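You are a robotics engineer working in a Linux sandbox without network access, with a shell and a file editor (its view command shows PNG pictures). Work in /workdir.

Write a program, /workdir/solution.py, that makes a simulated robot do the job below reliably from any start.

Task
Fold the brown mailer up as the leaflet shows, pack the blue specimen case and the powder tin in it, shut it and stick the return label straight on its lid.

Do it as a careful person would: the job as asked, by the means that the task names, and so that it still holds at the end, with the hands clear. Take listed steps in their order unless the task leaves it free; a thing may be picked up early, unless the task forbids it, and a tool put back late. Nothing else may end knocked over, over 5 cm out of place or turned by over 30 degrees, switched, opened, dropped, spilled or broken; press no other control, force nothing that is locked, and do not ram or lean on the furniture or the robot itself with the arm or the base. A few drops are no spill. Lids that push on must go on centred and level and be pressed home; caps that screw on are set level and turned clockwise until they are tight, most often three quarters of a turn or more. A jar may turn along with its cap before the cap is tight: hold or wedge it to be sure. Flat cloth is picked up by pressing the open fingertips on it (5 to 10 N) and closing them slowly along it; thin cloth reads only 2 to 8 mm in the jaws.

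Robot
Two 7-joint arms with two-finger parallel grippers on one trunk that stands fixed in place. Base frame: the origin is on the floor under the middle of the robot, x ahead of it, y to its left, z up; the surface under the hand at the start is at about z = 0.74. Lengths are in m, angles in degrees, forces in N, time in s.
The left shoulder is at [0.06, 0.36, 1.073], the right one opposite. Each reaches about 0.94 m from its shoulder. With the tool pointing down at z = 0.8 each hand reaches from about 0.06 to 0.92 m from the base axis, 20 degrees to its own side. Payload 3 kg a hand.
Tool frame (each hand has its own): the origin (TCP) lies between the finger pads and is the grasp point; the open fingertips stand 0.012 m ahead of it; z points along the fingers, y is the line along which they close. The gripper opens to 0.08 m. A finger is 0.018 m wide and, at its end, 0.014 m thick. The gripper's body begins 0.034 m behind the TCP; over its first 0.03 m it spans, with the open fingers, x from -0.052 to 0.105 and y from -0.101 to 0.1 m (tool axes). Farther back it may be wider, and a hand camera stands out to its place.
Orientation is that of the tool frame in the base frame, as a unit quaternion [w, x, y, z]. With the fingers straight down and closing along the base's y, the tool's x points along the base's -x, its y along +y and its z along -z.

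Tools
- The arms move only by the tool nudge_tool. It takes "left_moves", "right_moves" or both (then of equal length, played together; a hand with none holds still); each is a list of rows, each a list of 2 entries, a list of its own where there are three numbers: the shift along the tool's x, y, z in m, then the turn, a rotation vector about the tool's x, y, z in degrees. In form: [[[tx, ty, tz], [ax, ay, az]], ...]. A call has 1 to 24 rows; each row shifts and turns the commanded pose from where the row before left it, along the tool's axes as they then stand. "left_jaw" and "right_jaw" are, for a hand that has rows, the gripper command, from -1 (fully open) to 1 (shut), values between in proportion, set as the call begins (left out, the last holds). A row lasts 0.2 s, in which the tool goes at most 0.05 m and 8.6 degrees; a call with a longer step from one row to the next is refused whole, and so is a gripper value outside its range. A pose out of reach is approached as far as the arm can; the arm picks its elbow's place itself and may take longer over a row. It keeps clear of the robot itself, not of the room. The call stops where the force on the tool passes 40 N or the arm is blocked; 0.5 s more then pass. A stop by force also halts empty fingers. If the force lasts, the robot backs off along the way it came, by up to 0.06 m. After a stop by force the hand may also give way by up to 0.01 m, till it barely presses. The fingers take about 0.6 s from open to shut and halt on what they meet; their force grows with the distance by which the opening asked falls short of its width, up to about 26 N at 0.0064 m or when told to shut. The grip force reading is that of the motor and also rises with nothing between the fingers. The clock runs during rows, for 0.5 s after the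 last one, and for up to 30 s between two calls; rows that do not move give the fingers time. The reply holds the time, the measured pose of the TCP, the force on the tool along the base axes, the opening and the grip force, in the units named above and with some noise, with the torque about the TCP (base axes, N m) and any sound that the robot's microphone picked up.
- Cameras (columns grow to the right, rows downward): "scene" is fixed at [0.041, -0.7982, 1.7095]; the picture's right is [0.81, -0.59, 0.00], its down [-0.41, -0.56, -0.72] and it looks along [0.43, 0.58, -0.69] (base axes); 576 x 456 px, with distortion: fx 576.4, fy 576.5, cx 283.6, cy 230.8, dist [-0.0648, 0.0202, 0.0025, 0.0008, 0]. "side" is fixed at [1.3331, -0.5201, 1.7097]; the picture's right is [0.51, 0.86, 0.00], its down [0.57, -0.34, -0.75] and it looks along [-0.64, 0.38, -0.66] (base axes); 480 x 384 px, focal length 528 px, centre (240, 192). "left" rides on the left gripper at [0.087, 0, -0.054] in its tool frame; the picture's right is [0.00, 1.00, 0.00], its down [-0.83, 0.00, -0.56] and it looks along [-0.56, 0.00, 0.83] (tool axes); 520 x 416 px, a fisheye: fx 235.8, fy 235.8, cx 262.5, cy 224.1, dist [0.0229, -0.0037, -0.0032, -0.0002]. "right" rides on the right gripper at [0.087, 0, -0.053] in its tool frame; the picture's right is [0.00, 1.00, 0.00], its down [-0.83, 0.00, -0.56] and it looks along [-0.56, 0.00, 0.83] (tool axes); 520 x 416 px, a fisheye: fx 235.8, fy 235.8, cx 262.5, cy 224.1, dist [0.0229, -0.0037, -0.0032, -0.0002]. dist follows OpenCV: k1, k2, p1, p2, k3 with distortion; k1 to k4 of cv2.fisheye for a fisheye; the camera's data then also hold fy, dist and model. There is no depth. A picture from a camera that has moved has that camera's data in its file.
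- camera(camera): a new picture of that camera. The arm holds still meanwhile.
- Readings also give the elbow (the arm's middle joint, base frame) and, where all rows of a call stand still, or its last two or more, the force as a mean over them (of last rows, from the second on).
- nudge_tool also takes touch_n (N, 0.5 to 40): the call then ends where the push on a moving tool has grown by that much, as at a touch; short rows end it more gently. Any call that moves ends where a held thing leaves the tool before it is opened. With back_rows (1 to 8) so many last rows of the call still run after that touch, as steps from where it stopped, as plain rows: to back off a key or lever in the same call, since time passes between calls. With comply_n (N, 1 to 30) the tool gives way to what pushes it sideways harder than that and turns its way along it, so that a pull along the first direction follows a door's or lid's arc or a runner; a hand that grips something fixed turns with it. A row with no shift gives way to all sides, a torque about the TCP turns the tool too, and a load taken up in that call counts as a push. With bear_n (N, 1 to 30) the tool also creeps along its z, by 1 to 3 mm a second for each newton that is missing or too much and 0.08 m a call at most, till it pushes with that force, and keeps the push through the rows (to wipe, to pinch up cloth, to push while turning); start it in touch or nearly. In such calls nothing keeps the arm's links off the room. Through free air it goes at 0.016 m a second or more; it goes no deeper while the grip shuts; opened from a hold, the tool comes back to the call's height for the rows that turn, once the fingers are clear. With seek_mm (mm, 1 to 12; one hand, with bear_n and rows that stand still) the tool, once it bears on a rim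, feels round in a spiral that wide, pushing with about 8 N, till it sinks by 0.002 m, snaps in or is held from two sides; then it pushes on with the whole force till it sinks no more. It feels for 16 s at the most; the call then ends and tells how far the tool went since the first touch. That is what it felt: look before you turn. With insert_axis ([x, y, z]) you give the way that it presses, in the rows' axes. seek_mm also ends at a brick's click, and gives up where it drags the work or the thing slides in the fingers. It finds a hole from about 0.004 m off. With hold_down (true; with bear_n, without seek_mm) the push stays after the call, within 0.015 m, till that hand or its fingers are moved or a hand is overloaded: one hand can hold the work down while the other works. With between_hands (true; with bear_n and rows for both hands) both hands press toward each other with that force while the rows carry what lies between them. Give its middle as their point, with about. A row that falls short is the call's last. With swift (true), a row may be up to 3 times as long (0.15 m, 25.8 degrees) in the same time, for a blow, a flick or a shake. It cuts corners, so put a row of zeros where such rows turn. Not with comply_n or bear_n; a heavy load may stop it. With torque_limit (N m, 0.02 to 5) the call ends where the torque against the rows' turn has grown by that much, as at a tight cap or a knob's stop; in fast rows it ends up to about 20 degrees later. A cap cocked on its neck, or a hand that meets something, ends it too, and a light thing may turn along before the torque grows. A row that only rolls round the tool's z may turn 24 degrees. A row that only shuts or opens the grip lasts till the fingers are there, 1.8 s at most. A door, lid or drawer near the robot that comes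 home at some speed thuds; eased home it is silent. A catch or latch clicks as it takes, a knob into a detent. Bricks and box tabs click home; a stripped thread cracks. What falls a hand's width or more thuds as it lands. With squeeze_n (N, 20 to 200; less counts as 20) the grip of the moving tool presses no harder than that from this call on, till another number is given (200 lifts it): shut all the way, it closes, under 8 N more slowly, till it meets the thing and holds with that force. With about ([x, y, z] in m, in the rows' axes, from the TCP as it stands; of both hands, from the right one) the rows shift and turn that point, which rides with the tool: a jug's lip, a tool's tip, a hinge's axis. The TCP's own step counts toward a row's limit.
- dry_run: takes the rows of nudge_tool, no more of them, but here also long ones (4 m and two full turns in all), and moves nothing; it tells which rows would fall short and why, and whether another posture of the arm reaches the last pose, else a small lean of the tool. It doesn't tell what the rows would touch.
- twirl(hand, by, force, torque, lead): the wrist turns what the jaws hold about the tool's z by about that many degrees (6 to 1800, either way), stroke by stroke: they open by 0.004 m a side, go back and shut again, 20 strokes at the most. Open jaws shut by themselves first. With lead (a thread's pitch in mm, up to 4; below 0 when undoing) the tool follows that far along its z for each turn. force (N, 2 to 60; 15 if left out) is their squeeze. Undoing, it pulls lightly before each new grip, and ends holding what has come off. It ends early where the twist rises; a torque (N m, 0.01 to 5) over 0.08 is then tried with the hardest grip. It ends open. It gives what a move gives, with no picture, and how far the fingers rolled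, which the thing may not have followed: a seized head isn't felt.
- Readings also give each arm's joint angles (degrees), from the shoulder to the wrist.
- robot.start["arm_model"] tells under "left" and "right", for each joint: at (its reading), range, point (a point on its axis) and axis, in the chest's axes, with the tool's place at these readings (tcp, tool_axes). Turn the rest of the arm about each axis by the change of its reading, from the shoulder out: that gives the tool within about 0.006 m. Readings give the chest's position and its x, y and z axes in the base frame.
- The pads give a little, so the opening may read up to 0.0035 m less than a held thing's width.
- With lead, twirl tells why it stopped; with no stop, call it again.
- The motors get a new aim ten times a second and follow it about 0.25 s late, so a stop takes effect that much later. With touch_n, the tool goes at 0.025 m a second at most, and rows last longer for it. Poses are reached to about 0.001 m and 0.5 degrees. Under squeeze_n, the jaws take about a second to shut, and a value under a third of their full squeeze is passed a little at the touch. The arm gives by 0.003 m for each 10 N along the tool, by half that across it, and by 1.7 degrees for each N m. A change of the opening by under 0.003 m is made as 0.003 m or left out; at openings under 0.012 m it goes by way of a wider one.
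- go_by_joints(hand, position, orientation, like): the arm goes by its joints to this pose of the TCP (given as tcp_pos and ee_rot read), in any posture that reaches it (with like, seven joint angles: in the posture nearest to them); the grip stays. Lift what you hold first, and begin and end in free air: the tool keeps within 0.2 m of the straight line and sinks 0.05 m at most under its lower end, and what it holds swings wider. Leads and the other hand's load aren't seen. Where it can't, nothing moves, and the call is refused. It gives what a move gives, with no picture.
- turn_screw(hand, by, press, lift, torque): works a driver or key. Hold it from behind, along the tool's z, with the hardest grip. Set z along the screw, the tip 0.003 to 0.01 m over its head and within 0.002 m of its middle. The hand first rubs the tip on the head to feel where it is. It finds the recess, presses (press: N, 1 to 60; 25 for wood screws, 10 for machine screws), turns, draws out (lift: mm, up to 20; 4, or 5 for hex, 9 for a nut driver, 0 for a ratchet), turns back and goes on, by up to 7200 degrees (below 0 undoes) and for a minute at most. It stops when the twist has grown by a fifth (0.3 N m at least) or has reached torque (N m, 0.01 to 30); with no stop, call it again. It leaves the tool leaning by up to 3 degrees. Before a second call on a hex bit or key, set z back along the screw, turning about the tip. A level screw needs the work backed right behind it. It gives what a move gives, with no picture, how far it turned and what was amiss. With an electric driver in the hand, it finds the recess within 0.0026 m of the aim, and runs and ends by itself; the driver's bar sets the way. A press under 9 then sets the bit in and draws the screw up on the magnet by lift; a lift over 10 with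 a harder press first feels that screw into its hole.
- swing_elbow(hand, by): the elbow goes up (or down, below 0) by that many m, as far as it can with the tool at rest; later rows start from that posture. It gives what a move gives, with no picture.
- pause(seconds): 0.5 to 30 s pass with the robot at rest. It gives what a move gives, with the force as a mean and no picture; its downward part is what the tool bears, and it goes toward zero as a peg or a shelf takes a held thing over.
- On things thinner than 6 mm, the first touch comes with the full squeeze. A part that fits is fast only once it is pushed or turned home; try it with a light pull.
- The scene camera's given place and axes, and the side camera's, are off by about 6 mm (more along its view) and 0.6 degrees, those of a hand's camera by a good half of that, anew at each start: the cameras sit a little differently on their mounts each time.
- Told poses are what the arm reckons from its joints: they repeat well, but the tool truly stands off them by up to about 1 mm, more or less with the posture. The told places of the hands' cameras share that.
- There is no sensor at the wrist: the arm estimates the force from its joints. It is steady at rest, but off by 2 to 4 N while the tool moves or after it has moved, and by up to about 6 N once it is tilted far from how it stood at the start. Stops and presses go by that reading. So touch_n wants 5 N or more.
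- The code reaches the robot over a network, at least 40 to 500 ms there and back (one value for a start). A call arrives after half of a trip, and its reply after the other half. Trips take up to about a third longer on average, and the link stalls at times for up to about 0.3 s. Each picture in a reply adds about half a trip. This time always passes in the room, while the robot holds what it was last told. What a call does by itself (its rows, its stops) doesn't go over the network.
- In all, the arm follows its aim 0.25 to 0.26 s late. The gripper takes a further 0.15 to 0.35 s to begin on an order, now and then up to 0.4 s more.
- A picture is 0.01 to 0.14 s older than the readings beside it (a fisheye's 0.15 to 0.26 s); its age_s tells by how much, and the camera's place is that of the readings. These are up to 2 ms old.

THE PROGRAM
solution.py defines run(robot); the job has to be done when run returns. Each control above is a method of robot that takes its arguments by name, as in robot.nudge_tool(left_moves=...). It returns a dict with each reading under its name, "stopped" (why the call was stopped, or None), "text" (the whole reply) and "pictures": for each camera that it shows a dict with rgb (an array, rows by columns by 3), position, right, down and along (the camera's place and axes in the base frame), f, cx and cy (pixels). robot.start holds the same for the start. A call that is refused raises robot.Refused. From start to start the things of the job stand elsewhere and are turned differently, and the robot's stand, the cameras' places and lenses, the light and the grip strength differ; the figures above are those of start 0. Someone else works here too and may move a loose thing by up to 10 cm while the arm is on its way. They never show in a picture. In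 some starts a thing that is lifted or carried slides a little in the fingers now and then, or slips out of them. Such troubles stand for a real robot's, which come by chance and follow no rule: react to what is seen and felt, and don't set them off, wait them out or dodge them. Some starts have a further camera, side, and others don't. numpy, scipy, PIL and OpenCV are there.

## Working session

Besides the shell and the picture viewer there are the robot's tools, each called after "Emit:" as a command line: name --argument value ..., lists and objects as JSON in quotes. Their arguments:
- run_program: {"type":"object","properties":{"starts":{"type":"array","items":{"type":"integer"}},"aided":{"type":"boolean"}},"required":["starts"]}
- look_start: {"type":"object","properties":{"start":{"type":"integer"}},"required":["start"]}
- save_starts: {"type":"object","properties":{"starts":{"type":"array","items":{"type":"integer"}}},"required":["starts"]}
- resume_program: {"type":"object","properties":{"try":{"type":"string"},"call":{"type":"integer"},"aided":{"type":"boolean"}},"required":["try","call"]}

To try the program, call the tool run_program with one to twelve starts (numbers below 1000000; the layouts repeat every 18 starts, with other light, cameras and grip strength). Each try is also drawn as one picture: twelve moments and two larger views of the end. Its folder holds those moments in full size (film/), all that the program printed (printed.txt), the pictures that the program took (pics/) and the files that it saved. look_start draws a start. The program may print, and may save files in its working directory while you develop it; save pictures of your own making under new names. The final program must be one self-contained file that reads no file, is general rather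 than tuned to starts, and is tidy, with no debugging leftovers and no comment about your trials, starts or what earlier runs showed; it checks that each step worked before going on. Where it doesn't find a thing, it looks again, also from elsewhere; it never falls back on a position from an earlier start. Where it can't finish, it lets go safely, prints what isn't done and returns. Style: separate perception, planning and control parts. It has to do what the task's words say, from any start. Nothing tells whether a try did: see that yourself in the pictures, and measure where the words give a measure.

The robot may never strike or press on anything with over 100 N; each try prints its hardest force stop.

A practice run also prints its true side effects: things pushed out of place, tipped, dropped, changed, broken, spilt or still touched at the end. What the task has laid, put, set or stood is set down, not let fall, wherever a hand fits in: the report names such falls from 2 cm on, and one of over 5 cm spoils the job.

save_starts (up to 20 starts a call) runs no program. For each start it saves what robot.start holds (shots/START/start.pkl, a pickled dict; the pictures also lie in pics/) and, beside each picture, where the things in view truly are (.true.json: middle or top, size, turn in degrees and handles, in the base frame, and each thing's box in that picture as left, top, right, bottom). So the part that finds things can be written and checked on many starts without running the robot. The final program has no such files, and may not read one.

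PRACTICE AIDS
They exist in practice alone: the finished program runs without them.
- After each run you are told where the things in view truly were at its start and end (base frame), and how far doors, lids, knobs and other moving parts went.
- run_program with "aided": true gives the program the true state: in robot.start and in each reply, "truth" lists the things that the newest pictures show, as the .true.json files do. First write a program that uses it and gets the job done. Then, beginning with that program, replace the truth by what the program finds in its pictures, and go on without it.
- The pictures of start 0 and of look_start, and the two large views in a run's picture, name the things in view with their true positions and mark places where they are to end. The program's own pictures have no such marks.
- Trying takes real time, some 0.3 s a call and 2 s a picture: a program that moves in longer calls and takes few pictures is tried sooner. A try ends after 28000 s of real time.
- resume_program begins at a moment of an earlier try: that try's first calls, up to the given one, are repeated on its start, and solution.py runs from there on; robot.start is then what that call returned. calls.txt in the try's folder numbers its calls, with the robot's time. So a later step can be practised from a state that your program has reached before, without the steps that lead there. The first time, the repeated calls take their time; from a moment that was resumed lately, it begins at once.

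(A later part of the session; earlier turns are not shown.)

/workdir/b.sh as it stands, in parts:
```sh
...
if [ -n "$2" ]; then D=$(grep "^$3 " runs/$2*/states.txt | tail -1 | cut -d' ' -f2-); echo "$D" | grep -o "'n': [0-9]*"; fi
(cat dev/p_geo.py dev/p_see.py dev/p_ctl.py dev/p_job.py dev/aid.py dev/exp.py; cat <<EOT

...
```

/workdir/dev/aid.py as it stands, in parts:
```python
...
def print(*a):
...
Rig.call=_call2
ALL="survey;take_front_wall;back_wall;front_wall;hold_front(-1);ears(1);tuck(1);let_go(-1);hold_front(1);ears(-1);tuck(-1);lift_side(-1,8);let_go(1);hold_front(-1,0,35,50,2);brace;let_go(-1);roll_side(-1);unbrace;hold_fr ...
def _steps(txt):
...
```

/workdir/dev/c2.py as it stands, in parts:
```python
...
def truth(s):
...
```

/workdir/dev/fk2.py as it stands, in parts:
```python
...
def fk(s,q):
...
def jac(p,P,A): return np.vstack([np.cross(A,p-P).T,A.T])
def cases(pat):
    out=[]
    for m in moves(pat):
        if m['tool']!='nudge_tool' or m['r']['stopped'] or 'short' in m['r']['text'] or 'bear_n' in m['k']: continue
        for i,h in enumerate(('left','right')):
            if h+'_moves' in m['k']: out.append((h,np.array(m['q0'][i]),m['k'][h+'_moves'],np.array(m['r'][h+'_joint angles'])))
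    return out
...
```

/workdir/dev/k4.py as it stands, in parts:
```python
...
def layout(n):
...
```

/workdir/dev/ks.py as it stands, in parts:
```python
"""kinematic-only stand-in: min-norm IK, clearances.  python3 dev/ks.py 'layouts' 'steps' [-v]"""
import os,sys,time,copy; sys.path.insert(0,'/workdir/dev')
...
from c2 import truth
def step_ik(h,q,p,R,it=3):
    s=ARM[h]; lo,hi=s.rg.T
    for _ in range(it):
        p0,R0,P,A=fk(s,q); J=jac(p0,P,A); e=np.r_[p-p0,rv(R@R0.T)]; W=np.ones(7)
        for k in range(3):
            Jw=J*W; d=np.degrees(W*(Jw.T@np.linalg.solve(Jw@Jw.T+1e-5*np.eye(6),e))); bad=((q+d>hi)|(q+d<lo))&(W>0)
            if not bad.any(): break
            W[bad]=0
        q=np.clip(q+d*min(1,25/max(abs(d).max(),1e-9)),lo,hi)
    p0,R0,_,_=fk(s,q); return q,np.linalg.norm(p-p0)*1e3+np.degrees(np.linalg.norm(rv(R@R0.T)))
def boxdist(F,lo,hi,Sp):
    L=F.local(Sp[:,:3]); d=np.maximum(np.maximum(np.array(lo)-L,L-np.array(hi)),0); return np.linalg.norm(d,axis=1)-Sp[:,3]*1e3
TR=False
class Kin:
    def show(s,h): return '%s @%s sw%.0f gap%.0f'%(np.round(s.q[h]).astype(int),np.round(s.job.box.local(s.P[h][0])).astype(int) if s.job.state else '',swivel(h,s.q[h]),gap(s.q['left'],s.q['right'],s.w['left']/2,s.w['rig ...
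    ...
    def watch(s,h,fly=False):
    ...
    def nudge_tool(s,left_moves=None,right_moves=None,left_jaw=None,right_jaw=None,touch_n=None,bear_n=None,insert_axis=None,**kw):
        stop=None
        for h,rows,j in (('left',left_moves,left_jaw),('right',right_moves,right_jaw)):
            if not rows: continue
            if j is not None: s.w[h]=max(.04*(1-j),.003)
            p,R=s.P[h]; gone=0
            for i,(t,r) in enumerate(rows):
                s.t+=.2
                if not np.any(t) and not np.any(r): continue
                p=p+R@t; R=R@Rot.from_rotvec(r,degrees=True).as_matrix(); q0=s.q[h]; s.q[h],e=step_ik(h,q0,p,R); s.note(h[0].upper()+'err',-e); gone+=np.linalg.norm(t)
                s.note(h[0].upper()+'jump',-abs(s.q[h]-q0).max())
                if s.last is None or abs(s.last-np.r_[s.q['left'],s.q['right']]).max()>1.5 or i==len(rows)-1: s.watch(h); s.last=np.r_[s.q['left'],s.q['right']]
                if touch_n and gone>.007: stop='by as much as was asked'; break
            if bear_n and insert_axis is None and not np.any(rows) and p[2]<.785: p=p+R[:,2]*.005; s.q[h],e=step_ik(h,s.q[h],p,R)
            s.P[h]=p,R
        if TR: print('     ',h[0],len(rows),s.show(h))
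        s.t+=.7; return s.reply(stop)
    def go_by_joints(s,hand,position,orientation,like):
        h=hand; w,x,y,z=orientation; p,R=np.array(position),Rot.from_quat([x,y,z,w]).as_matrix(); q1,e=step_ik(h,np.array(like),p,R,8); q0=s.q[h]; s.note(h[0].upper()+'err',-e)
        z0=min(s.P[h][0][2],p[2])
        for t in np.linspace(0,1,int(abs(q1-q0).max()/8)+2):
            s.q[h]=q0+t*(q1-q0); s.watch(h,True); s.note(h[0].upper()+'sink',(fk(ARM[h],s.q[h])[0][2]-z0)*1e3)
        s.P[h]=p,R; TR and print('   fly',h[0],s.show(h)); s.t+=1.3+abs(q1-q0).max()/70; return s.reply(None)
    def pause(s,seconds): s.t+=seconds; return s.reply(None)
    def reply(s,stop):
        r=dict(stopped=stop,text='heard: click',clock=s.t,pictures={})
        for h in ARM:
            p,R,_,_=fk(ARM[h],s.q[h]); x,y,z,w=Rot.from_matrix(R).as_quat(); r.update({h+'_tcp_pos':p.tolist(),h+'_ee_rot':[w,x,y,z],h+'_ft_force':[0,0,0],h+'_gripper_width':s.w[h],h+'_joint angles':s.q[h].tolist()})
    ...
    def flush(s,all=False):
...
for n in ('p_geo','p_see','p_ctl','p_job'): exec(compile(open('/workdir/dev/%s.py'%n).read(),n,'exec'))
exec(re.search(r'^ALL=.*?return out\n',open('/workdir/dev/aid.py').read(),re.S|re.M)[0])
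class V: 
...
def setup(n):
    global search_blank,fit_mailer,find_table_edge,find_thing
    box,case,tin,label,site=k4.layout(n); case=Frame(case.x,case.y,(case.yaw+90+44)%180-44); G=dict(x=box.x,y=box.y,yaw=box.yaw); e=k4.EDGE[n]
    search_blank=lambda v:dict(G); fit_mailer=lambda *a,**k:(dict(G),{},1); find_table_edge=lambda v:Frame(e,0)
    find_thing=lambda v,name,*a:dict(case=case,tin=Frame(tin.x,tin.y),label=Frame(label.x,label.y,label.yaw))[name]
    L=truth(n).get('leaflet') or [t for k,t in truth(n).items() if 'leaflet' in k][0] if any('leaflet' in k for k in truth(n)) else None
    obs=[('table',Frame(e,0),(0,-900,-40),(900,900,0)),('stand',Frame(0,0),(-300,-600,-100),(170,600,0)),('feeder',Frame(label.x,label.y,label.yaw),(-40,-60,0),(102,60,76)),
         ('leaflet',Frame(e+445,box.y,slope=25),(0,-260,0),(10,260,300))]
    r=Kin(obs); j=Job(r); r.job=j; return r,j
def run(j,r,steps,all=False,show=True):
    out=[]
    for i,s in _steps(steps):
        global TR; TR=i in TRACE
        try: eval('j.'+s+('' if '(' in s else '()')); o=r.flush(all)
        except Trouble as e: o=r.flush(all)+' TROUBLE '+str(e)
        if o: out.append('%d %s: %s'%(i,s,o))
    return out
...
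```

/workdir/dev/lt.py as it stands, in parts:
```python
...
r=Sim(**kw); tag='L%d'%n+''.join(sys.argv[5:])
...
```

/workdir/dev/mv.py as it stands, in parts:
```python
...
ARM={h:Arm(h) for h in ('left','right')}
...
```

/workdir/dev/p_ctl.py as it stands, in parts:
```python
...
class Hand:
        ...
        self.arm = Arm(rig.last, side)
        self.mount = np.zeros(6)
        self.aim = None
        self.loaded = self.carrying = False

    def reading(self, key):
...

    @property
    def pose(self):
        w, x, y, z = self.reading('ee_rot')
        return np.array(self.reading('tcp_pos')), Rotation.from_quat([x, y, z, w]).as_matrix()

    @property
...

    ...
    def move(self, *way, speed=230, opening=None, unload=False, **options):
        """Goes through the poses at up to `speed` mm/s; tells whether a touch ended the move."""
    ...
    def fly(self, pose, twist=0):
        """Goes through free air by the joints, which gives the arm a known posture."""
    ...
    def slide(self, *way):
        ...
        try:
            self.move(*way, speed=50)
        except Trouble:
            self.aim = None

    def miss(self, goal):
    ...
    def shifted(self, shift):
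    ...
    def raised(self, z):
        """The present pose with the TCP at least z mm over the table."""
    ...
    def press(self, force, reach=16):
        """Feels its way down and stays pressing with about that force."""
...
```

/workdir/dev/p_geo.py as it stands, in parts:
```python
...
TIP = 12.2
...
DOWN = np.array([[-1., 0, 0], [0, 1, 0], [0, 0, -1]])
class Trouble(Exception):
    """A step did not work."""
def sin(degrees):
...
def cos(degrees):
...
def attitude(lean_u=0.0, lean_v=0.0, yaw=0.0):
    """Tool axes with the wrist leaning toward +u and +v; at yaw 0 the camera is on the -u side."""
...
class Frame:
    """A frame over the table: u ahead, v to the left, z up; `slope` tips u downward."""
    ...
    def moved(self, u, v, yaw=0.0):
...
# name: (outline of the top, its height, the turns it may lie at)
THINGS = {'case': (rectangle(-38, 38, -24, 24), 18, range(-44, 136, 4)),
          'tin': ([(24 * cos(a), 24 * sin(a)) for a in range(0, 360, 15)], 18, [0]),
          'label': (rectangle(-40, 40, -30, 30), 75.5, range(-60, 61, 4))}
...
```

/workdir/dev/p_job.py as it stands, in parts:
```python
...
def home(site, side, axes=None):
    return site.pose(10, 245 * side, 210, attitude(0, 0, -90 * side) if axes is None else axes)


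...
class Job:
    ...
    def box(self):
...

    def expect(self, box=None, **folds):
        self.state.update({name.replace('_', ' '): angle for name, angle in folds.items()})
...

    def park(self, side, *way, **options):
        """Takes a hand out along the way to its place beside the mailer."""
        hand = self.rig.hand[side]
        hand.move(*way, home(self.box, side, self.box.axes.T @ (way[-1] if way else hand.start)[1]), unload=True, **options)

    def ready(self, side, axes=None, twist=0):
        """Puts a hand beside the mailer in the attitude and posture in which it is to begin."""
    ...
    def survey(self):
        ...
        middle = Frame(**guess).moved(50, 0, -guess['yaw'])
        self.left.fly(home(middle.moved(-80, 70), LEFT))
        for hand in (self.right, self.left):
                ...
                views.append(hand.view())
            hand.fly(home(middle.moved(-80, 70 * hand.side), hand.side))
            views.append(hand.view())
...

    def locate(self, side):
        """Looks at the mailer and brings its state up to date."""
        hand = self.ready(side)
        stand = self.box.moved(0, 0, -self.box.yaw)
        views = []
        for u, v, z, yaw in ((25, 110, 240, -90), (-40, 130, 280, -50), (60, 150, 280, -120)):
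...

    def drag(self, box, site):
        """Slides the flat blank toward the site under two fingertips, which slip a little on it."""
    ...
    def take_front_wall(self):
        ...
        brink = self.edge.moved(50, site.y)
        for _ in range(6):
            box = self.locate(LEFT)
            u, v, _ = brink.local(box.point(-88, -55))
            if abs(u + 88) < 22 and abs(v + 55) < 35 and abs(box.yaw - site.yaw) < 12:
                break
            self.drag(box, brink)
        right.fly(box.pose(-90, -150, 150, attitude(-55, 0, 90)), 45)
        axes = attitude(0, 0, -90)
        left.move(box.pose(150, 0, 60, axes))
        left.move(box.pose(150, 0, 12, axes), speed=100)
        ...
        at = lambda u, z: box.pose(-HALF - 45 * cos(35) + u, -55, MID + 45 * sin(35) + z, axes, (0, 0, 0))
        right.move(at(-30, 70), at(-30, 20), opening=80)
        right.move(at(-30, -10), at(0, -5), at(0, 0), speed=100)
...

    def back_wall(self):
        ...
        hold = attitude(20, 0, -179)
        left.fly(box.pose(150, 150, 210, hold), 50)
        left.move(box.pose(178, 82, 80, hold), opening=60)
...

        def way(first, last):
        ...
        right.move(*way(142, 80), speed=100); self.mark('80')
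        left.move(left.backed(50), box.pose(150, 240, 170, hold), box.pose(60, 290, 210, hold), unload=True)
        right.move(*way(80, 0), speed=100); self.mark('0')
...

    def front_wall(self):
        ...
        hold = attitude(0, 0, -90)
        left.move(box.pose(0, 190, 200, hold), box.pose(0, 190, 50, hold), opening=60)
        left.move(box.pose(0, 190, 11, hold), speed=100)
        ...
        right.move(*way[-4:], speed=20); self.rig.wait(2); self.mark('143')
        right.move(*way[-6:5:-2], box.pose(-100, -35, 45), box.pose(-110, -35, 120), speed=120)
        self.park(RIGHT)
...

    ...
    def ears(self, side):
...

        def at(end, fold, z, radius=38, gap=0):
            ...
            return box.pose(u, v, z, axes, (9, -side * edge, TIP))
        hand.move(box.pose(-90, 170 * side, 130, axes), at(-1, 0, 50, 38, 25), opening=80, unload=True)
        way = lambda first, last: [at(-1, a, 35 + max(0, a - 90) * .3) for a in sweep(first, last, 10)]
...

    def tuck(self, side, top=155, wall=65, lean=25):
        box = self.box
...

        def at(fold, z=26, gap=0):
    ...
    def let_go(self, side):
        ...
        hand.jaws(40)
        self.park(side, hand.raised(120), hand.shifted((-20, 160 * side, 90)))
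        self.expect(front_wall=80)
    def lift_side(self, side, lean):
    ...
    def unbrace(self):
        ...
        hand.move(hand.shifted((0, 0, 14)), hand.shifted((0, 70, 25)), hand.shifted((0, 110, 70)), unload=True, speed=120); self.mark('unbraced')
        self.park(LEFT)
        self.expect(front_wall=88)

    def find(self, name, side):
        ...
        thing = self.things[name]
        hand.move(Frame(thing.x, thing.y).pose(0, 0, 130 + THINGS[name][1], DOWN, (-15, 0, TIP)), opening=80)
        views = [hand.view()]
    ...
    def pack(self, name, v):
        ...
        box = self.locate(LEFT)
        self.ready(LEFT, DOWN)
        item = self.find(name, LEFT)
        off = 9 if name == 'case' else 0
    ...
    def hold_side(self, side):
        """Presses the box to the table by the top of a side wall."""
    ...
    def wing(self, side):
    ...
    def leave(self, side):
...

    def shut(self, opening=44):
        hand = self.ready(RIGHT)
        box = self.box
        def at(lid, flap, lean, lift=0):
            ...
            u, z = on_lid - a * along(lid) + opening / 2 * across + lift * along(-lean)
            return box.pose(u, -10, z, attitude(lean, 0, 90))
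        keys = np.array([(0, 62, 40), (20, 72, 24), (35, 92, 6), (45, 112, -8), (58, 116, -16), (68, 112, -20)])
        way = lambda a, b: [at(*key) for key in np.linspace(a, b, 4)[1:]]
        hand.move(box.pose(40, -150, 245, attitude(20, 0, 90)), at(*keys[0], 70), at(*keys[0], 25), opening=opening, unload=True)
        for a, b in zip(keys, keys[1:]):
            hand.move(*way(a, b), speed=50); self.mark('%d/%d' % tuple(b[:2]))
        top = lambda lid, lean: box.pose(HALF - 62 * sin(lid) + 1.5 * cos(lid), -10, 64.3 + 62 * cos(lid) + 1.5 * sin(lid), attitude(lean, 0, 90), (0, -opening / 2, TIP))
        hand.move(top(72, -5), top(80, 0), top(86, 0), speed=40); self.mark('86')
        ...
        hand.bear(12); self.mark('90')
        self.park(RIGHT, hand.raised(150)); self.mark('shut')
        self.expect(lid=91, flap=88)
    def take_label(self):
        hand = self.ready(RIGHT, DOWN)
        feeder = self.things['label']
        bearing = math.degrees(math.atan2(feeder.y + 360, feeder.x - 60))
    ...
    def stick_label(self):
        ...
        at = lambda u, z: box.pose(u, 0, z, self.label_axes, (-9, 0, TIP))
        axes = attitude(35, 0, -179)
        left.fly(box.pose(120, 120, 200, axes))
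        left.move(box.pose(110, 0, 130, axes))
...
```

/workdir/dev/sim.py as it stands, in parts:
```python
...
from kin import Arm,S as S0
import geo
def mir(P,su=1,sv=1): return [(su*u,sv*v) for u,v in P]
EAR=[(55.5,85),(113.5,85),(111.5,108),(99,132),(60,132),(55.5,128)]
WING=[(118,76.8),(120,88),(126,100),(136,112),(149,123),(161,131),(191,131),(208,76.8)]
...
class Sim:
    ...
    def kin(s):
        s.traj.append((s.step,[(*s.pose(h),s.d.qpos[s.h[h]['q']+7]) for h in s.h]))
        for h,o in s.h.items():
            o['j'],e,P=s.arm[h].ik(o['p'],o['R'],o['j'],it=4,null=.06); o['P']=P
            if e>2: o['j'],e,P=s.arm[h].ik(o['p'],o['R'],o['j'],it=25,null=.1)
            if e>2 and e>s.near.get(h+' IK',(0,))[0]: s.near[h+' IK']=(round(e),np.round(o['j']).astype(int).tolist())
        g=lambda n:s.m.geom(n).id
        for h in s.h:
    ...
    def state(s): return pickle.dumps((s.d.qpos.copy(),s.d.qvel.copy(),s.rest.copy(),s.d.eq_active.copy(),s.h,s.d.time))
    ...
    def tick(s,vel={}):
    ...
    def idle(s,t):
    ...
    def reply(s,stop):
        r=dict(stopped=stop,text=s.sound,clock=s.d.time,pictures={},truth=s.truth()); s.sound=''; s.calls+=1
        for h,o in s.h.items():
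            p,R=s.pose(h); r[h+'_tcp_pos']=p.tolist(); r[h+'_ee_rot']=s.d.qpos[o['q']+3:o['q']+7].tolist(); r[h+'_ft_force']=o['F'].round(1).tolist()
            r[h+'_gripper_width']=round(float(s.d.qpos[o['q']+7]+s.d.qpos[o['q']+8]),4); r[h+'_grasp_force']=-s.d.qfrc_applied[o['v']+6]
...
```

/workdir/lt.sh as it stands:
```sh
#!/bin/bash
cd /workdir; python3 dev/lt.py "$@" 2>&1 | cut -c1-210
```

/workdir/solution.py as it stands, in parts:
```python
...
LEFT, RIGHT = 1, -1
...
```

```bash
cd /workdir; python3 - <<'EOF'
s=open('dev/ks.py').read()
s=s.replace("        if TR: print('     ',h[0],len(rows),s.show(h))\n","            if TR: print('     ',h[0],len(rows),s.show(h))\n")
s=s.replace("except Trouble as e: o=r.flush(all)+' TROUBLE '+str(e)","except Trouble as e: out.append('%d %s: '%(i,s)+r.flush(all)+' TROUBLE '+str(e)); break")
open('dev/ks.py','w').write(s)
EOF
TR='[2,6]' python3 dev/ks.py '[2]' ':7' | cut -c1-200;  python3 dev/ks.py '[5,11,15]' ':' | cut -c1-200
```

```text
      l 7 [ 11 -15  -3 153  -1  42 -81] @[ 10 245 222] sw1 gap177
   fly l [  8 -15   0 153   0  42 -82] @[ 10 245 222] sw0 gap176
      l 3 [ 17 -11   5 145  15  43 -79] @[ 25 112 252] sw-1 gap125
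   fly l [ -30   29   50  105  -16   76 -152] @[154 150 221] sw23 gap270
      l 4 [ -16   49   42   95  -25   68 -144] @[182  82  91] sw30 gap244
      l 4 [ -14   54   39   95  -28   62 -143] @[174  82  27] sw31 gap214
      l 6 [ -13   55   38   95  -29   62 -143] @[174  82  19] sw31 gap210
      l 2 [ -13   56   38   95  -29   61 -143] @[174  82  14] sw31 gap208
      r 23 [-10  46  52 104 -40  56 -31] @[124 -55 121] sw35 gap27
      r 7 [ -9  49  50 100 -41  56 -32] @[139 -55 105] sw35 gap28
      r 12 [-17  36  59 120 -37  50 -26] @[ 40 -55 143] sw31 gap51
      l 10 [ -54    6   56  129   -4   68 -174] @[ 64 290 221] sw5 gap183
      r 15 [  26   34   35  141 -115   66   69] @[-88 -55  27] sw19 gap268
      l 4 [ -4 -11  -2 151  47  56  51] @[ 10 253 220] sw0 gap287
   fly l [ 23 -22 -24 167 -46  11  43] @[  5 245 221] sw9 gap225
      l 4 [ -38   24   44  144 -115   18  112] @[ 46 179  75] sw16 gap132
      l 14 [ -30   35   46  140 -114   29  116] @[ 35 109  33] sw25 gap67
      l 10 [ -44   14   51  149 -104   13  106] @[ 26 171 112] sw10 gap125
      l 4 [ 14 -22 -13 168 -35   9  35] @[  5 245 221] sw5 gap225
L2 site 448 60 t=172
   2 back_wall: gap=27(bulge-l7)
   3 front_wall: gap=28(bulge-hand)
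   5 ears(1): Llim=6(j4=168)
   6 tuck(1): Lerr=-5 Ljump=-49 Llim=0(j7=119) Lsv=3(j6=-5)
L5 site 448 -51 t=79
   1 take_front_wall: Rlim=0(j7=119)
   2 back_wall: Rerr=-261 Rlim=1(j7=118) TROUBLE the right hand fell 252 mm short
L11 site 520 85 t=667
   2 back_wall: gap=18(bulge-l7)
   3 front_wall: gap=15(bulge-hand)
   6 tuck(1): Ljump=-39 Llim=0(j7=119) Lsv=4(j6=-1)
   14 brace: Lsink=-35
   20 roll_side(1): Lbox=18(l6)
   22 pack('case',29): Lbox=10(l6)
   23 pack('tin',-29): Lbox=10(l6)
   25 hold_side(1): Lsink=-35
   28 flap: Lsink=-42
   32 hold_side(1): Lsink=-35
   34 shut: Rerr=-22 Rsv=0(j6=119) Rjump=-25
   37 stick_label: gap=17(blk-hand) Lsink=-42
L15 site 448 105 t=667
   2 back_wall: gap=21(bulge-l7)
   3 front_wall: gap=17(bulge-hand)
   5 ears(1): Llim=5(j4=169)
   6 tuck(1): Lerr=-18 Ljump=-52 Llim=0(j7=119) Lsv=1(j6=-7)
   8 hold_front(1): Llim=6(j4=168)
   10 tuck(-1): Rerr=-3 Rjump=-39 Rlim=4(j7=115)
   12 let_go(1): Llim=5(j4=169)
   20 roll_side(1): Lbox=18(l6)
   22 pack('case',29): Lbox=10(l6)
   23 pack('tin',-29): Lbox=10(l6)
   28 flap: Lsink=-39
   37 stick_label: gap=17(blk-hand) Lsink=-39
```

```bash
cd /workdir; TR='[1]' python3 dev/ks.py '[5]' ':2' | tail -12 | cut -c1-200;  TR='[3]' python3 dev/ks.py '[11]' ':4' | cut -c1-200;  TR='[34]' python3 dev/ks.py '[11]' ':35' | cut -c1-200 | head -8
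```

```text
   fly r [ -17  -45   75  170 -139    7  113] @[-100 -150  157] sw-43 gap161
      l 6 [ 37  39   2 102  -2  39 -50] @[150   0  72] sw1 gap123
      l 3 [ 38  45   1 101  -2  35 -50] @[150   0  24] sw1 gap121
      l 6 [ 38  46   1 100  -2  34 -50] @[150   0  16] sw1 gap119
      l 1 [ 38  46   1 100  -2  34 -50] @[150   0  14] sw1 gap119
      r 5 [ -39  -53  114  154 -114    9  113] @[-118  -55   47] sw-50 gap101
      r 5 [ -51  -52  121  149 -122   15  117] @[-88 -55  27] sw-46 gap88
      r 3 [ -51  -52  121  149 -122   15  117] @[-88 -55  27] sw-46 gap88
      l 3 [ 37  34   2 103  -1  43 -50] @[150   0 120] sw1 gap129
      r 3 [ -57  -51  122  147 -127   17  119] @[-60 -55  27] sw-44 gap104
L5 site 448 -51 t=61
   1 take_front_wall: Rlim=0(j7=119)
   fly l [  4  -4   0 141   0  43 -86] @[ 10 245 222] sw0 gap189
      l 3 [ 10  -1   6 134  14  46 -83] @[ 25 112 252] sw-0 gap139
      l 6 [  7  19   3 143  -3  19 -78] @[  0 190  62] sw1 gap82
      l 2 [  8  25   2 141  -3  14 -77] @[  0 190  23] sw1 gap81
      l 6 [  8  27   2 141  -3  13 -77] @[  0 190  15] sw1 gap82
      l 2 [  8  28   2 140  -3  12 -77] @[  0 190   9] sw1 gap82
      r 8 [ -5  45  47 120 -58  40  -8] @[-53 -55  46] sw32 gap96
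      r 3 [ -5  45  47 120 -58  40  -8] @[-53 -55  46] sw32 gap96
      r 15 [ 12  36  35 127 -44  29  81] @[-125  -35   36] sw20 gap63
      r 3 [ 12  36  35 127 -44  29  81] @[-125  -35   36] sw20 gap63
      r 16 [  8  40  36 116 -39  37  70] @[-40 -35  57] sw22 gap61
      r 8 [  8  42  35 113 -40  37  69] @[-24 -35  45] sw23 gap69
      r 11 [  1  25  47 128 -30  38  70] @[-110  -35  132] sw18 gap15
      r 6 [-33   4  57 133  -5  44  27] @[  10 -245  222] sw4 gap250
      l 6 [  3  -4   1 141   0  43 -86] @[ 10 245 222] sw-0 gap300
L11 site 520 85 t=124
   2 back_wall: gap=18(bulge-l7)
   3 front_wall: gap=15(bulge-hand)
   fly r [ 23   2   0 133   0  44 -67] @[  10 -245  222] sw0 gap330
      r 8 [ 34  62  -4  41  25 111 -56] @[ 60 -10 197] sw-3 gap133
      r 8 [ 45  38  -8  86  20  76 -61] @[ 10 -10 161] sw-5 gap92
      r 4 [ 54  30 -12 106  13  50 -56] @[ -9 -10 138] sw-6 gap81
      r 3 [ 62  29 -17 116   4  31 -46] @[-14 -10 118] sw-8 gap80
      r 3 [ 69  31 -23 120  -2  21 -38] @[-21 -10 101] sw-12 gap77
      r 3 [ 74  33 -27 122  -5  15 -33] @[-26 -10  91] sw-14 gap69
      r 4 [ 55  32 -10 114   9  35 -50] @[-32 -10  82] sw-5 gap65
```

```bash
cd /workdir; python3 - <<'EOF'
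s=open('dev/p_job.py').read()
def rep(a,b,n=1):
    global s
    assert s.count(a)==n,(a,s.count(a))
    s=s.replace(a,b)
rep("right.fly(box.pose(-90, -150, 150, attitude(-55, 0, 90)), 45)","right.fly(box.pose(0, -130, 170, attitude(0, 0, 90)), 55)")
rep("right.move(at(-30, 70), at(-30, 20), opening=80)","right.move(box.pose(-60, -55, 110, attitude(-25, 0, 90)), at(-30, 20), opening=80)")
rep("left.fly(box.pose(150, 150, 210, hold), 50)","left.fly(box.pose(150, 150, 210, hold), 60)")
rep("wall=65, lean=25","wall=65, lean=10")
rep("box.pose(-100, -35, 45), box.pose(-110, -35, 120), speed=120)","box.pose(-100, -35, 45), box.pose(-110, -90, 120), speed=120)")
open('dev/p_job.py','w').write(s)
EOF
python3 dev/ks.py '[2,5,11,15,1,6]' ':' | grep -v "box=1.(l6)$\|sink=-[34].$" | cut -c1-200
```

```text
L2 site 448 60 t=664
   1 take_front_wall: gap=-10(bulge-hand) Rjump=-33
   5 ears(1): Llim=6(j4=168)
   12 let_go(1): Llim=4(j4=170)
L5 site 448 -51 t=664
   1 take_front_wall: gap=-3(bulge-hand) Rlim=2(j6=-31) Rjump=-24
   2 back_wall: Rlim=2(j6=-31)
   3 front_wall: Lsink=-56 Rerr=-2 Rjump=-48 Rlim=2(j3=162)
   4 hold_front(-1): Rsink=-122
   7 let_go(-1): Rlim=8(j4=166)
   9 ears(-1): Rlim=6(j4=168)
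   15 let_go(-1): Rlim=5(j4=169)
   21 let_go(-1): Rlim=7(j4=167)
   22 pack('case',29): Llim=2(j7=117) Lbox=10(l6) Ljump=-25
   34 shut: Rjump=-28
L11 site 520 85 t=664
   1 take_front_wall: gap=-23(bulge-hand)
   2 back_wall: gap=25(bulge-l7)
   3 front_wall: gap=25(bulge-hand) Lsink=-59
   34 shut: Rerr=-22 Rsv=0(j6=119) Rjump=-25
L15 site 448 105 t=663
   1 take_front_wall: gap=-15(bulge-hand) Rjump=-24
   3 front_wall: gap=26(bulge-hand)
   5 ears(1): Llim=5(j4=169)
   8 hold_front(1): Llim=8(j4=166)
   12 let_go(1): Llim=5(j4=169)
L1 site 470 -54 t=662
   1 take_front_wall: gap=-6(bulge-hand) Rlim=2(j6=-31) Rsv=3(j6=9) Rjump=-29
   2 back_wall: Rjump=-26 Rlim=1(j6=-32)
   3 front_wall: Lsink=-63 Rerr=-9 Rjump=-45 Rlim=0(j6=-33)
   4 hold_front(-1): Rsink=-103
   34 shut: Rjump=-25
L6 site 470 117 t=661
   1 take_front_wall: gap=-22(bulge-hand)
   2 back_wall: gap=26(bulge-l7)
   34 shut: Rsv=5(j6=114) Rjump=-31
```

```bash
cd /workdir; python3 - <<'EOF'
s=open('dev/p_job.py').read()
def rep(a,b,n=1):
    global s
    assert s.count(a)==n,(a,s.count(a))
    s=s.replace(a,b)
rep("site.pose(10, 245 * side, 210,","site.pose(90, 245 * side, 180,")
rep("        right.fly(box.pose(0, -130, 170, attitude(0, 0, 90)), 55)\n        axes = attitude(0, 0, -90)\n        left.move(box.pose(150, 0, 60, axes))\n        left.move(box.pose(150, 0, 12, axes), speed=100)\n        left.press(12)\n","        self.ready(LEFT, twist=45)\n        self.ready(RIGHT, twist=55)\n")
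rep("        right.move(box.pose(-60, -55, 110, attitude(-25, 0, 90)), at(-30, 20), opening=80)\n","""        right.move(box.pose(40, -55, 140, attitude(0, 0, 90)), box.pose(-60, -55, 80, attitude(-25, 0, 90)), at(-30, 20), opening=80)
        left.move(box.pose(150, 0, 60, attitude(0, 0, -90)))
        left.move(box.pose(150, 0, 12, attitude(0, 0, -90)), speed=100)
        left.press(12)
""")
rep("left.move(box.pose(0, 190, 200, hold), box.pose(0, 190, 50, hold), opening=60)","self.ready(LEFT, hold, 50).move(box.pose(0, 190, 50, hold), opening=60)")
rep("box.pose(60, 290, 210, hold), unload=True)","home(box, LEFT, hold), unload=True)")
rep("        left.fly(box.pose(150, 150, 210, hold), 60)\n        left.move(box.pose(178, 82, 80, hold)","        self.ready(LEFT, hold, 65).move(box.pose(178, 82, 80, hold)")
rep("middle.moved(-80, 70)","middle.moved(-130, 70)"); rep("middle.moved(-80, 70 * hand.side)","middle.moved(-130, 70 * hand.side)")
open('dev/p_job.py','w').write(s)
EOF
python3 dev/ks.py '[2,5,11,15,1,6]' ':' | grep -v "): Lbox=1.(l6)$" | cut -c1-200
```

```text
L2 site 448 60 t=684
   1 take_front_wall: Lleaflet=16(hand*) Rjump=-25
   2 back_wall: Lsink=-43
   3 front_wall: Lsink=-40 Ljump=-22
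   5 ears(1): Llim=6(j4=168)
   12 let_go(1): Llim=4(j4=170)
   14 brace: Lsink=-37
   25 hold_side(1): Lsink=-37
   28 flap: Lsink=-43
   32 hold_side(1): Lsink=-37
   37 stick_label: gap=17(blk-hand) Lsink=-43
L5 site 448 -51 t=681
   1 take_front_wall: Rjump=-36
   2 back_wall: Lsink=-51 Rjump=-25
   3 front_wall: Lsink=-48 Rjump=-36
   7 let_go(-1): Rlim=8(j4=166)
   9 ears(-1): Rlim=6(j4=168)
   14 brace: Lsink=-40
   15 let_go(-1): Rlim=5(j4=169)
   21 let_go(-1): Rlim=7(j4=167)
   22 pack('case',29): Llim=1(j7=118) Lbox=10(l6) Ljump=-25
   25 hold_side(1): Lsink=-40
   28 flap: Lsink=-44
   32 hold_side(1): Lsink=-40
   34 shut: Rjump=-28
   37 stick_label: gap=17(blk-hand) Lsink=-44
L11 site 520 85 t=684
   2 back_wall: gap=25(bulge-l7) Lsink=-59
   3 front_wall: Lsink=-59
   14 brace: Lsink=-36
   25 hold_side(1): Lsink=-36
   28 flap: Lsink=-44
   32 hold_side(1): Lsink=-36
   34 shut: Rerr=-22 Rsv=0(j6=118) Rjump=-25
   37 stick_label: gap=17(blk-hand) Lsink=-45
L15 site 448 105 t=682
   2 back_wall: Lsink=-42
   3 front_wall: Lsink=-39 Ljump=-27
   5 ears(1): Llim=5(j4=169)
   8 hold_front(1): Llim=8(j4=166)
   12 let_go(1): Llim=5(j4=169)
   14 brace: Lsink=-35
   25 hold_side(1): Lsink=-35
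   28 flap: Lsink=-42
   32 hold_side(1): Lsink=-35
   37 stick_label: gap=17(blk-hand) Lsink=-43
L1 site 470 -54 t=679
   1 take_front_wall: Rjump=-36
   2 back_wall: Lsink=-57 Rjump=-26
   3 front_wall: Lsink=-55 Rjump=-29
   14 brace: Lsink=-39
   25 hold_side(1): Lsink=-39
   28 flap: Lsink=-44
   32 hold_side(1): Lsink=-39
   34 shut: Rjump=-25
   37 stick_label: gap=13(fore-bulge) Lsink=-44
L6 site 470 117 t=681
   2 back_wall: gap=27(bulge-l7) Lsink=-49
   3 front_wall: Lsink=-47
   14 brace: Lsink=-35
   18 hold_front(-1,35,60,53,2): Rjump=-22
   25 hold_side(1): Lsink=-35
   28 flap: Lsink=-43
   32 hold_side(1): Lsink=-35
   34 shut: Rsv=5(j6=114) Rjump=-31
   37 stick_label: gap=17(blk-hand) Lsink=-43
```

```bash
cd /workdir; cat dev/c2.py | head -12; python3 - <<'EOF'
import sys; sys.path.insert(0,'dev')
import k4
from c2 import truth
for n in range(18):
    T=truth(n); box,case,tin,label,site=k4.layout(n)
    f=lambda k:'%4.0f %4.0f %4.0f'%(T[k]['centre'][0]*1e3-site.x,T[k]['centre'][1]*1e3-site.y,T[k]['yaw'])
    print(n,'site %d %d'%(site.x,site.y),'|box',f('brown mailer'),'|case',f('blue specimen case'),'|tin',f('powder tin'),'|label',f('return label'))
print(T['blue specimen case'],[k for k in T if 'mailer' not in k])
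EOF
grep -h "SEEN.*case" runs/04*/log.txt | head
```

```text
import sys; sys.path.insert(0,'dev')
from geo import *
import glob
def truth(s):
    T={}
    for f in glob.glob(f'shots/{s}/pics/*.true.json'): T.update({t['name']:t for t in json.load(open(f))['things']})
    return T
if __name__=='__main__':
  for s in range(18):
    S=pickle.load(open(f'shots/{s}/start.pkl','rb')); T=truth(s); out=''
    for h in ('left','right'):
        p=S['pictures'][h]; im=cv2.GaussianBlur(p['rgb'].astype(np.float32),(0,0),1)
0 site 448 -22 |box   87   15  -93 |case   71  299 -102 |tin  186  347  -96 |label   83 -326  -86
1 site 470 -54 |box   92  -23  -59 |case  110  286 -116 |tin  245  337  -90 |label  149 -308  -76
2 site 448 60 |box  131   30 -131 |case   88  296  -88 |tin  214  333  -84 |label  115 -325  -92
3 site 448 2 |box   77  -55 -110 |case   36  297  -71 |tin  187  349 -103 |label   88 -322  -80
4 site 470 -35 |box  113   14  -88 |case   69  316 -106 |tin  208  276  -88 |label  135 -341  -83
5 site 448 -51 |box   64  -24  -64 |case   65  290  -57 |tin  188  356 -111 |label  101 -318  -94
6 site 470 117 |box   93  -26  -93 |case   56  303  -94 |tin  231  304 -114 |label  131 -333  -95
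7 site 470 -44 |box  100   -5  -91 |case   82  306 -121 |tin  219  325  -68 |label  148 -337 -107
8 site 448 15 |box   72  -24  -63 |case   53  302  -71 |tin  187  334  -67 |label  106 -330 -121
9 site 470 115 |box   93   35 -118 |case   74  273  -95 |tin  232  279  -60 |label  154 -301 -120
10 site 448 -18 |box   94  -29 -106 |case   60  307  -77 |tin  208  340 -121 |label   80 -332  -82
11 site 520 85 |box   67  -91 -110 |case  123  312  -63 |tin  229  264 -127 |label  150 -341  -96
12 site 448 -40 |box   96    5 -106 |case   25  309 -117 |tin  188  266 -101 |label  101 -330  -75
13 site 448 2 |box   64   30 -126 |case   89  290 -109 |tin  183  296  -65 |label  121 -318  -90
14 site 448 -45 |box   47   11  -95 |case   70  319  -87 |tin  173  316  -93 |label   99 -345  -85
15 site 448 105 |box  100   35 -118 |case   22  293  -75 |tin  193  338  -81 |label  116 -323 -101
16 site 448 49 |box   33  -60  -66 |case   38  314 -113 |tin  186  348 -109 |label   81 -343  -94
17 site 448 -15 |box   48   21  -95 |case   55  310  -82 |tin  187  324 -122 |label   95 -330  -73
{'name': 'blue specimen case', 'centre': [0.503, 0.294, 0.749], 'size': [0.076, 0.048, 0.018], 'yaw': -82.0, 'tilt': 0, 'foot_top_z': [0.74, 0.758], 'box': [290, 114, 347, 156]} ['blue specimen case', 'powder tin', 'return label', 'label feeder']
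```

```bash
cd /workdir; python3 - <<'EOF'
s=open('dev/p_job.py').read()
def rep(a,b,n=1):
    global s
    assert s.count(a)==n,(a,s.count(a))
    s=s.replace(a,b)
rep("hand.shifted((-20, 160 * side, 90))","hand.shifted((30, 160 * side, 90))")
rep("box.pose(-90, 170 * side, 130, axes)","box.pose(-70, 170 * side, 130, axes)")
rep('''        for _ in range(6):
            box = self.locate(LEFT)''','''        for _ in range(9):
            box = self.locate(LEFT)''')
rep('''            self.drag(box, brink)
''','''            self.drag(box, brink)
        else:
            raise Trouble('the blank did not come to the edge of the table')
''')
rep('''        hand = self.ready(side)
        stand = self.box.moved(0, 0, -self.box.yaw)''','''        hand = self.ready(side, twist=twist)
        stand = self.box.moved(0, 0, -self.box.yaw)''')
rep("def locate(self, side):","def locate(self, side, twist=0):")
rep('''        box = self.locate(LEFT)
        hold = attitude(20, 0, -179)''','''        box = self.locate(LEFT, 45)
        hold = attitude(20, 0, -179)''')
rep('''        box = self.locate(LEFT)
        hold = attitude(0, 0, -90)''','''        box = self.locate(LEFT, 45)
        hold = attitude(0, 0, -90)''')
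rep('''        hand = self.rig.hand[side]
        if hand.miss(home(self.box, side)) > 80:
            self.park(side)
        hand.fly(home(self.box, side, axes), twist)''','''        hand, stand = self.rig.hand[side], self.stand
        if hand.miss(home(stand, side)) > 80:
            self.park(side)
        hand.fly(home(stand, side, axes), twist)''')
rep("home(self.box, side, self.box.axes.T @ (way[-1] if way else hand.start)[1])","home(self.stand, side, (way[-1] if way else hand.start)[1])")
rep("        stand = self.box.moved(0, 0, -self.box.yaw)\n","        stand = self.stand\n")
rep('''    def expect(self''','''    @property
    def stand(self):
        return Frame(self.state['x'], self.state['y'])

    def expect(self''')
# shut with either hand
rep('''    def shut(self, opening=44):
        hand = self.ready(RIGHT)''','''    def shut(self, side, opening=44):
        hand = self.ready(side)''')
rep("return box.pose(u, -10, z, attitude(lean, 0, 90))","return box.pose(u, 10 * side, z, attitude(lean, 0, -90 * side))")
rep("box.pose(40, -150, 245, attitude(20, 0, 90))","box.pose(40, 150 * side, 245, attitude(20, 0, -90 * side))")
rep("1.5 * cos(lid), -10, 64.3 + 62 * cos(lid) + 1.5 * sin(lid), attitude(lean, 0, 90), (0, -opening / 2, TIP))","1.5 * cos(lid), 10 * side, 64.3 + 62 * cos(lid) + 1.5 * sin(lid), attitude(lean, 0, -90 * side), (0, side * opening / 2, TIP))")
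rep("self.park(RIGHT, hand.raised(150)); self.mark('shut')","self.park(side, hand.raised(150)); self.mark('shut')")
rep("left.fly(box.pose(120, 120, 200, axes))","self.ready(LEFT, axes, 50)")
rep("        self.ready(LEFT, DOWN)\n        item","        self.park(LEFT)\n        item")
rep("pose(0, 0, 130 + THINGS[name][1], DOWN, (-15, 0, TIP))","pose(0, 0, 130 + THINGS[name][1], attitude(0, 0, -90 * side), (-15, 0, TIP))")
rep("        hand = self.ready(RIGHT, DOWN)\n        feeder","        hand = self.ready(RIGHT, twist=45)\n        feeder")
s+='''
    @property
    def closer(self):
        return LEFT if self.site.y > 30 else RIGHT
'''
open('dev/p_job.py','w').write(s)
s=open('dev/p_geo.py').read()
s=s.replace("range(-44, 136, 4)","range(-180, 0, 4)")
open('dev/p_geo.py','w').write(s)
s=open('dev/p_ctl.py').read()
s=s.replace("self.move(*way, speed=50)\n","self.move(*way, speed=50, bear_n=20)\n")
open('dev/p_ctl.py','w').write(s)
s=open('dev/aid.py').read()
s=s.replace("wing(1);leave(1);locate(1);hold_side(1);leave(-1);shut;leave(1);","wing(1);leave(-j.closer);locate(-j.closer);hold_side(-j.closer);leave(j.closer);shut(j.closer);leave(-j.closer);")
open('dev/aid.py','w').write(s)
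s=open('dev/ks.py').read()
s=s.replace("(case.yaw+90+44)%180-44","case.yaw-90")
open('dev/ks.py','w').write(s)
EOF
python3 dev/ks.py '[2,5,11,15,1,6,16,9]' ':' | sed -E 's/ ?[LR](box=1.\(l6\)|sink=-[34].|jump=-2.)//g' | grep -v ": *$" | cut -c1-200
```

```text
L2 site 448 60 t=675
   37 stick_label: gap=17(blk-hand)
L5 site 448 -51 t=672
   1 take_front_wall: Rjump=-36
   3 front_wall: Rjump=-36
   37 stick_label: gap=17(blk-hand)
L11 site 520 85 t=673
   2 back_wall: gap=25(bulge-l7)
   37 stick_label: gap=17(blk-hand)
L15 site 448 105 t=672
   5 ears(1): Llim=7(j4=167)
   8 hold_front(1): Llim=8(j4=166)
   34 shut(j.closer): Ljump=-35
   37 stick_label: gap=17(blk-hand)
L1 site 470 -54 t=674
   1 take_front_wall: Rjump=-36
   37 stick_label: gap=18(blk-hand)
L6 site 470 117 t=673
   2 back_wall: gap=27(bulge-l7)
   34 shut(j.closer): Ljump=-35
   37 stick_label: gap=17(blk-hand)
L16 site 448 49 t=674
   32 hold_side(-j.closer): Rfeeder=4(l6)
   35 leave(-j.closer): Rfeeder=8(l6)
   37 stick_label: gap=17(blk-hand)
L9 site 470 115 t=672
   2 back_wall: gap=27(bulge-l7)
   34 shut(j.closer): Ljump=-35
   37 stick_label: gap=17(blk-hand)
```

```bash
cd /workdir; python3 - <<'EOF'
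s=open('dev/p_job.py').read()
def rep(a,b,n=1):
    global s
    assert s.count(a)==n,(a,s.count(a))
    s=s.replace(a,b)
rep('''    def shut(self, side, opening=44):
        hand = self.ready(side)''','''    def shut(self, opening=44):
        hand = self.ready(RIGHT, twist=20)''')
rep("return box.pose(u, 10 * side, z, attitude(lean, 0, -90 * side))","return box.pose(u, -10, z, attitude(lean, 0, 90))")
rep("box.pose(40, 150 * side, 245, attitude(20, 0, -90 * side)), at(*keys[0], 70), at(*keys[0], 25)","box.pose(40, -150, 245, attitude(15, 0, 90)), box.pose(45, -10, 235, attitude(20, 0, 90)), at(*keys[0], 25)")
rep("1.5 * cos(lid), 10 * side, 64.3 + 62 * cos(lid) + 1.5 * sin(lid), attitude(lean, 0, -90 * side), (0, side * opening / 2, TIP))","1.5 * cos(lid), -10, 64.3 + 62 * cos(lid) + 1.5 * sin(lid), attitude(lean, 0, 90), (0, -opening / 2, TIP))")
rep("self.park(side, hand.raised(150)); self.mark('shut')","self.park(RIGHT, hand.raised(150)); self.mark('shut')")
rep("[(0, 62, 40), (20, 72, 24)","[(2, 68, 32), (20, 72, 24)")
s=s[:s.index("\n    @property\n    def closer")]
rep("axes = attitude(35, 0, -179)","axes = attitude(42, 0, -179)")
open('dev/p_job.py','w').write(s)
s=open('dev/aid.py').read()
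s=s.replace("-j.closer","1").replace("shut(j.closer)","shut").replace("j.closer","-1")
s=s.replace("tuck(-1);lift_side(-1,8)","tuck(-1);locate(-1);lift_side(-1,8)").replace("leave(1);take_label","leave(1);locate(1);park(1);take_label")
open('dev/aid.py','w').write(s)
EOF
python3 dev/ks.py 'range(18)' ':' | sed -E 's/ ?[LR](box=1.\(l6\)|sink=-[34].|jump=-[23].)//g' | grep -v ": *$" | cut -c1-200 | grep -v "^L" | sort | uniq -c | sort -k2,2n | head -50
```

```text
      1    2 back_wall: gap=25(bulge-l7)
      2    2 back_wall: gap=27(bulge-l7)
      1    5 ears(1): Llim=7(j4=167)
      1    8 hold_front(1): Llim=8(j4=166)
      1    40 stick_label: gap=28(fing-fing)
      3    40 stick_label: gap=26(fing-fing)
      3    40 stick_label: gap=27(fing-fing)
     11    40 stick_label: gap=28(blk-hand)
```

```bash
cd /workdir; python3 - <<'EOF'
s=open('dev/sim.py').read()
def rep(a,b,n=1):
    global s
    assert s.count(a)==n,(a,s.count(a))
    s=s.replace(a,b)
a=s.index("        for h,o in s.h.items():\n            o['j'],e,P="); b=s.index("        g=lambda n:s.m.geom(n).id")
s=s[:a]+"""        for h,o in s.h.items():
            o['j'],e=step_ik(h,o['j'],o['p'],o['R'])
            if e>2 and e>s.near.get(h+' IK',(0,))[0]: s.near[h+' IK']=(round(e),np.round(o['j']).astype(int).tolist())
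"""+s[b:]
rep("import geo\n","import geo\nfrom fk2 import fk,step_ik,ARM\n")
rep("    def pause(s,seconds)","""    def go_by_joints(s,hand,position,orientation,like):
        o=s.h[hand]; w,x,y,z=orientation; q0=o['j'].copy(); q1,e=step_ik(hand,np.array(like),np.array(position),Rot.from_quat([x,y,z,w]).as_matrix(),8); n=int(abs(q1-q0).max()/10)+3
        for t in np.linspace(0,1,n)[1:]:
            o['j']=q0+t*(q1-q0); p,R,_,_=fk(ARM[hand],o['j']); V={hand:((p-o['p'])/.2,Rot.from_matrix(R@o['R'].T).as_rotvec()/.2)}
            for k in range(10):
                for j in range(5): s.tick(V)
                s.watch()
            s.kin()
        s.idle(.5); return s.reply(None)
    def pause(s,seconds)""")
rep("clock=s.d.time,pictures={},","clock=s.d.time,pictures={},**{k:S0[k] for k in ('arm_model','chest position','chest axes')},")
rep("r[h+'_ft_force']=o['F']","r[h+'_joint angles']=o['j'].tolist(); r[h+'_ft_force']=o['F']")
open('dev/sim.py','w').write(s)
k=open('dev/ks.py').read(); a=k.index('def step_ik'); b=k.index('def boxdist')
f=open('dev/fk2.py').read().replace('def cases(pat)',k[a:b]+'def cases(pat)'); open('dev/fk2.py','w').write(f); open('dev/ks.py','w').write(k[:a]+k[b:])
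EOF
rm -f st/*
(./lt.sh 11 - ':' > /tmp/l11.txt &) ; ./lt.sh 5 - ':' > /tmp/l5.txt; sleep 5; grep -n "TROUBLE\|Error\|IK" /tmp/l11.txt /tmp/l5.txt; grep -A12 "== 6 \|== 35 " /tmp/l11.txt | cut -c1-180; tail -3 /tmp/l5.txt
```

```text
== 6 tuck(1)
by         t159 [0.514 0.083 0.742] -89.6 tilt 0.1 fw=90 bw=73 lfe=86 lbe=62 gap129
       front wall~R f 52.0
top        t163 [0.514 0.083 0.742] -89.8 tilt 0.1 fw=90 bw=70 lfe=86 lbe=158 gap56
       front wall~R f 52.0, L back ear~L f 0.9
tucked     t166 [0.514 0.083 0.742] -89.6 tilt 0.1 fw=90 bw=73 lfe=86 lbe=90 gap121
       front wall~R f 52.0, L back ear~L f 0.7
== 7 let_go(-1)
== 8 hold_front(1)
 SEEN 7 locate q=0.99 err -0.5 -0.4 -0.0 fw=79/79 bw=72/73 l=-1/-2 lfe=86/86 lbe=89/90
holding    t180 [0.516 0.084 0.742] -89.0 tilt 0.1 fw=90 bw=72 lfe=86 lbe=90 gap300
       front wall~R f 52.0, front wall~L f 52.0
== 9 ears(-1)
--
== 35 shut
20/72      t474 [0.508 0.083 0.742] -89.3 tilt 0.1 l=23 tf=70 llw=99 rlw=99 gap96
       L f~L wall top 25.2, R f~tuck flap 28.2, lid~R f 0.7
35/92      t475 [0.508 0.083 0.742] -89.2 tilt 0.1 l=38 tf=86 llw=99 rlw=99 gap93
       lid~R f 1.0, L f~L wall top 25.4, R f~tuck flap 1.5
45/112     t476 [0.509 0.083 0.742] -89.1 tilt 0.1 l=48 tf=106 llw=99 rlw=99 gap85
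       L f~L wall top 25.6, R f~tuck flap 1.5, lid~R f 1.3
58/116     t477 [0.509 0.083 0.742] -88.9 tilt 0.1 l=61 tf=109 llw=99 rlw=99 gap69
       lid~R f 2.1, R f~tuck flap 1.6, L f~L wall top 24.8
68/112     t478 [0.509 0.083 0.742] -88.8 tilt 0.1 l=71 tf=103 llw=99 rlw=99 gap61
       R f~tuck flap 1.5, L f~L wall top 23.2, lid~R f 2.0
86         t480 [0.509 0.083 0.742] -88.8 tilt 0.1 l=89 tf=90 llw=99 rlw=99 gap59
       lid~R f 2.0, R f~tuck flap 1.5, L f~L wall top 23.3
rubbed     t620 [ 0.448 -0.054  0.742] -89.3 tilt 0.1 l=96 tf=83 llw=99 rlw=100 gap300
       lid~R f 7.9
 SEEN 23 locate q=1.00 err -0.1 -0.2 0.2 fw=87/88 bw=88/88 l=91/96 lfe=84/90 lbe=89/90 rfe=86/90 rbe=90/90 row=89/90 rwt=93/90 riw=90/90 low=88/90 lwt=90/90 liw=90/90 rw=100/100 f=88/83 lw=100/99
```

```bash
cd /workdir; grep -B9 "== 35 " /tmp/l11.txt | cut -c1-200; grep -A3 "== 35 " /tmp/l5.txt | cut -c1-150;  sed -i 's/\[(2, 68, 32), (20, 72, 24)/[(-5, 74, 33), (20, 72, 24)/' dev/p_job.py; ./lt.sh 11 34 '35:36' | head -5; python3 dev/ks.py '[11,6]' ':36' | grep "shut"
```

```text
       L f~lid 28.9, lid~R f 26.0, L f~L lid wing 23.7, R f~R lid wing 30.3
== 32 locate(1)
 SEEN 17 locate q=0.99 err -0.3 0.1 0.0 fw=87/89 bw=88/88 l=2/1 lfe=82/90 lbe=89/90 rfe=85/90 rbe=90/90 row=87/90 rwt=92/88 riw=90/91 low=88/90 lwt=90/90 liw=90/90 rw=100/175 f=75/74 lw=100/99
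== 33 hold_side(1)
pressing   t463 [0.508 0.082 0.742] -89.4 tilt 0.1 tf=74 llw=99 rlw=175 gap132
       lid~R f 26.0, R f~R lid wing 26.5, L f~L wall top 26.0
== 34 leave(-1)
left       t466 [0.508 0.082 0.742] -89.5 tilt 0.1 tf=74 llw=99 rlw=99 gap300
       lid~R f 28.7, R f~R lid wing 24.6, L f~L wall top 25.4
== 35 shut
== 35 shut
20/72      t471 [ 0.445 -0.053  0.742] -89.9 tilt 0.1 l=22 tf=73 llw=99 rlw=100 gap96
       L f~L wall top 22.9, R f~tuck flap 4.8, lid~R f 10.3
35/92      t473 [ 0.445 -0.053  0.742] -89.9 tilt 0.1 l=37 tf=88 llw=99 rlw=100 gap92
== 35 shut
20/72      t474 [0.508 0.083 0.742] -89.3 tilt 0.1 l=23 tf=74 llw=99 rlw=99 gap96
       L f~L wall top 25.8, lid~R f 0.7
35/92      t475 [0.508 0.083 0.742] -89.2 tilt 0.1 l=38 tf=86 llw=99 rlw=99 gap93
       lid~R f 1.0, L f~L wall top 25.6, R f~tuck flap 1.4
```

```bash
cd /workdir; python3 - <<'EOF'
s=open('b.sh').read()
s=s.replace("except Trouble as e:\n        j.mark('trouble');","except Exception as e:\n        import traceback; print(traceback.format_exc()[-700:] if not isinstance(e,Trouble) else '')\n        j.mark('trouble');")
open('b.sh','w').write(s)
EOF
./b.sh ':'; python3 -m py_compile solution.py
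```

```text
(no output)
```

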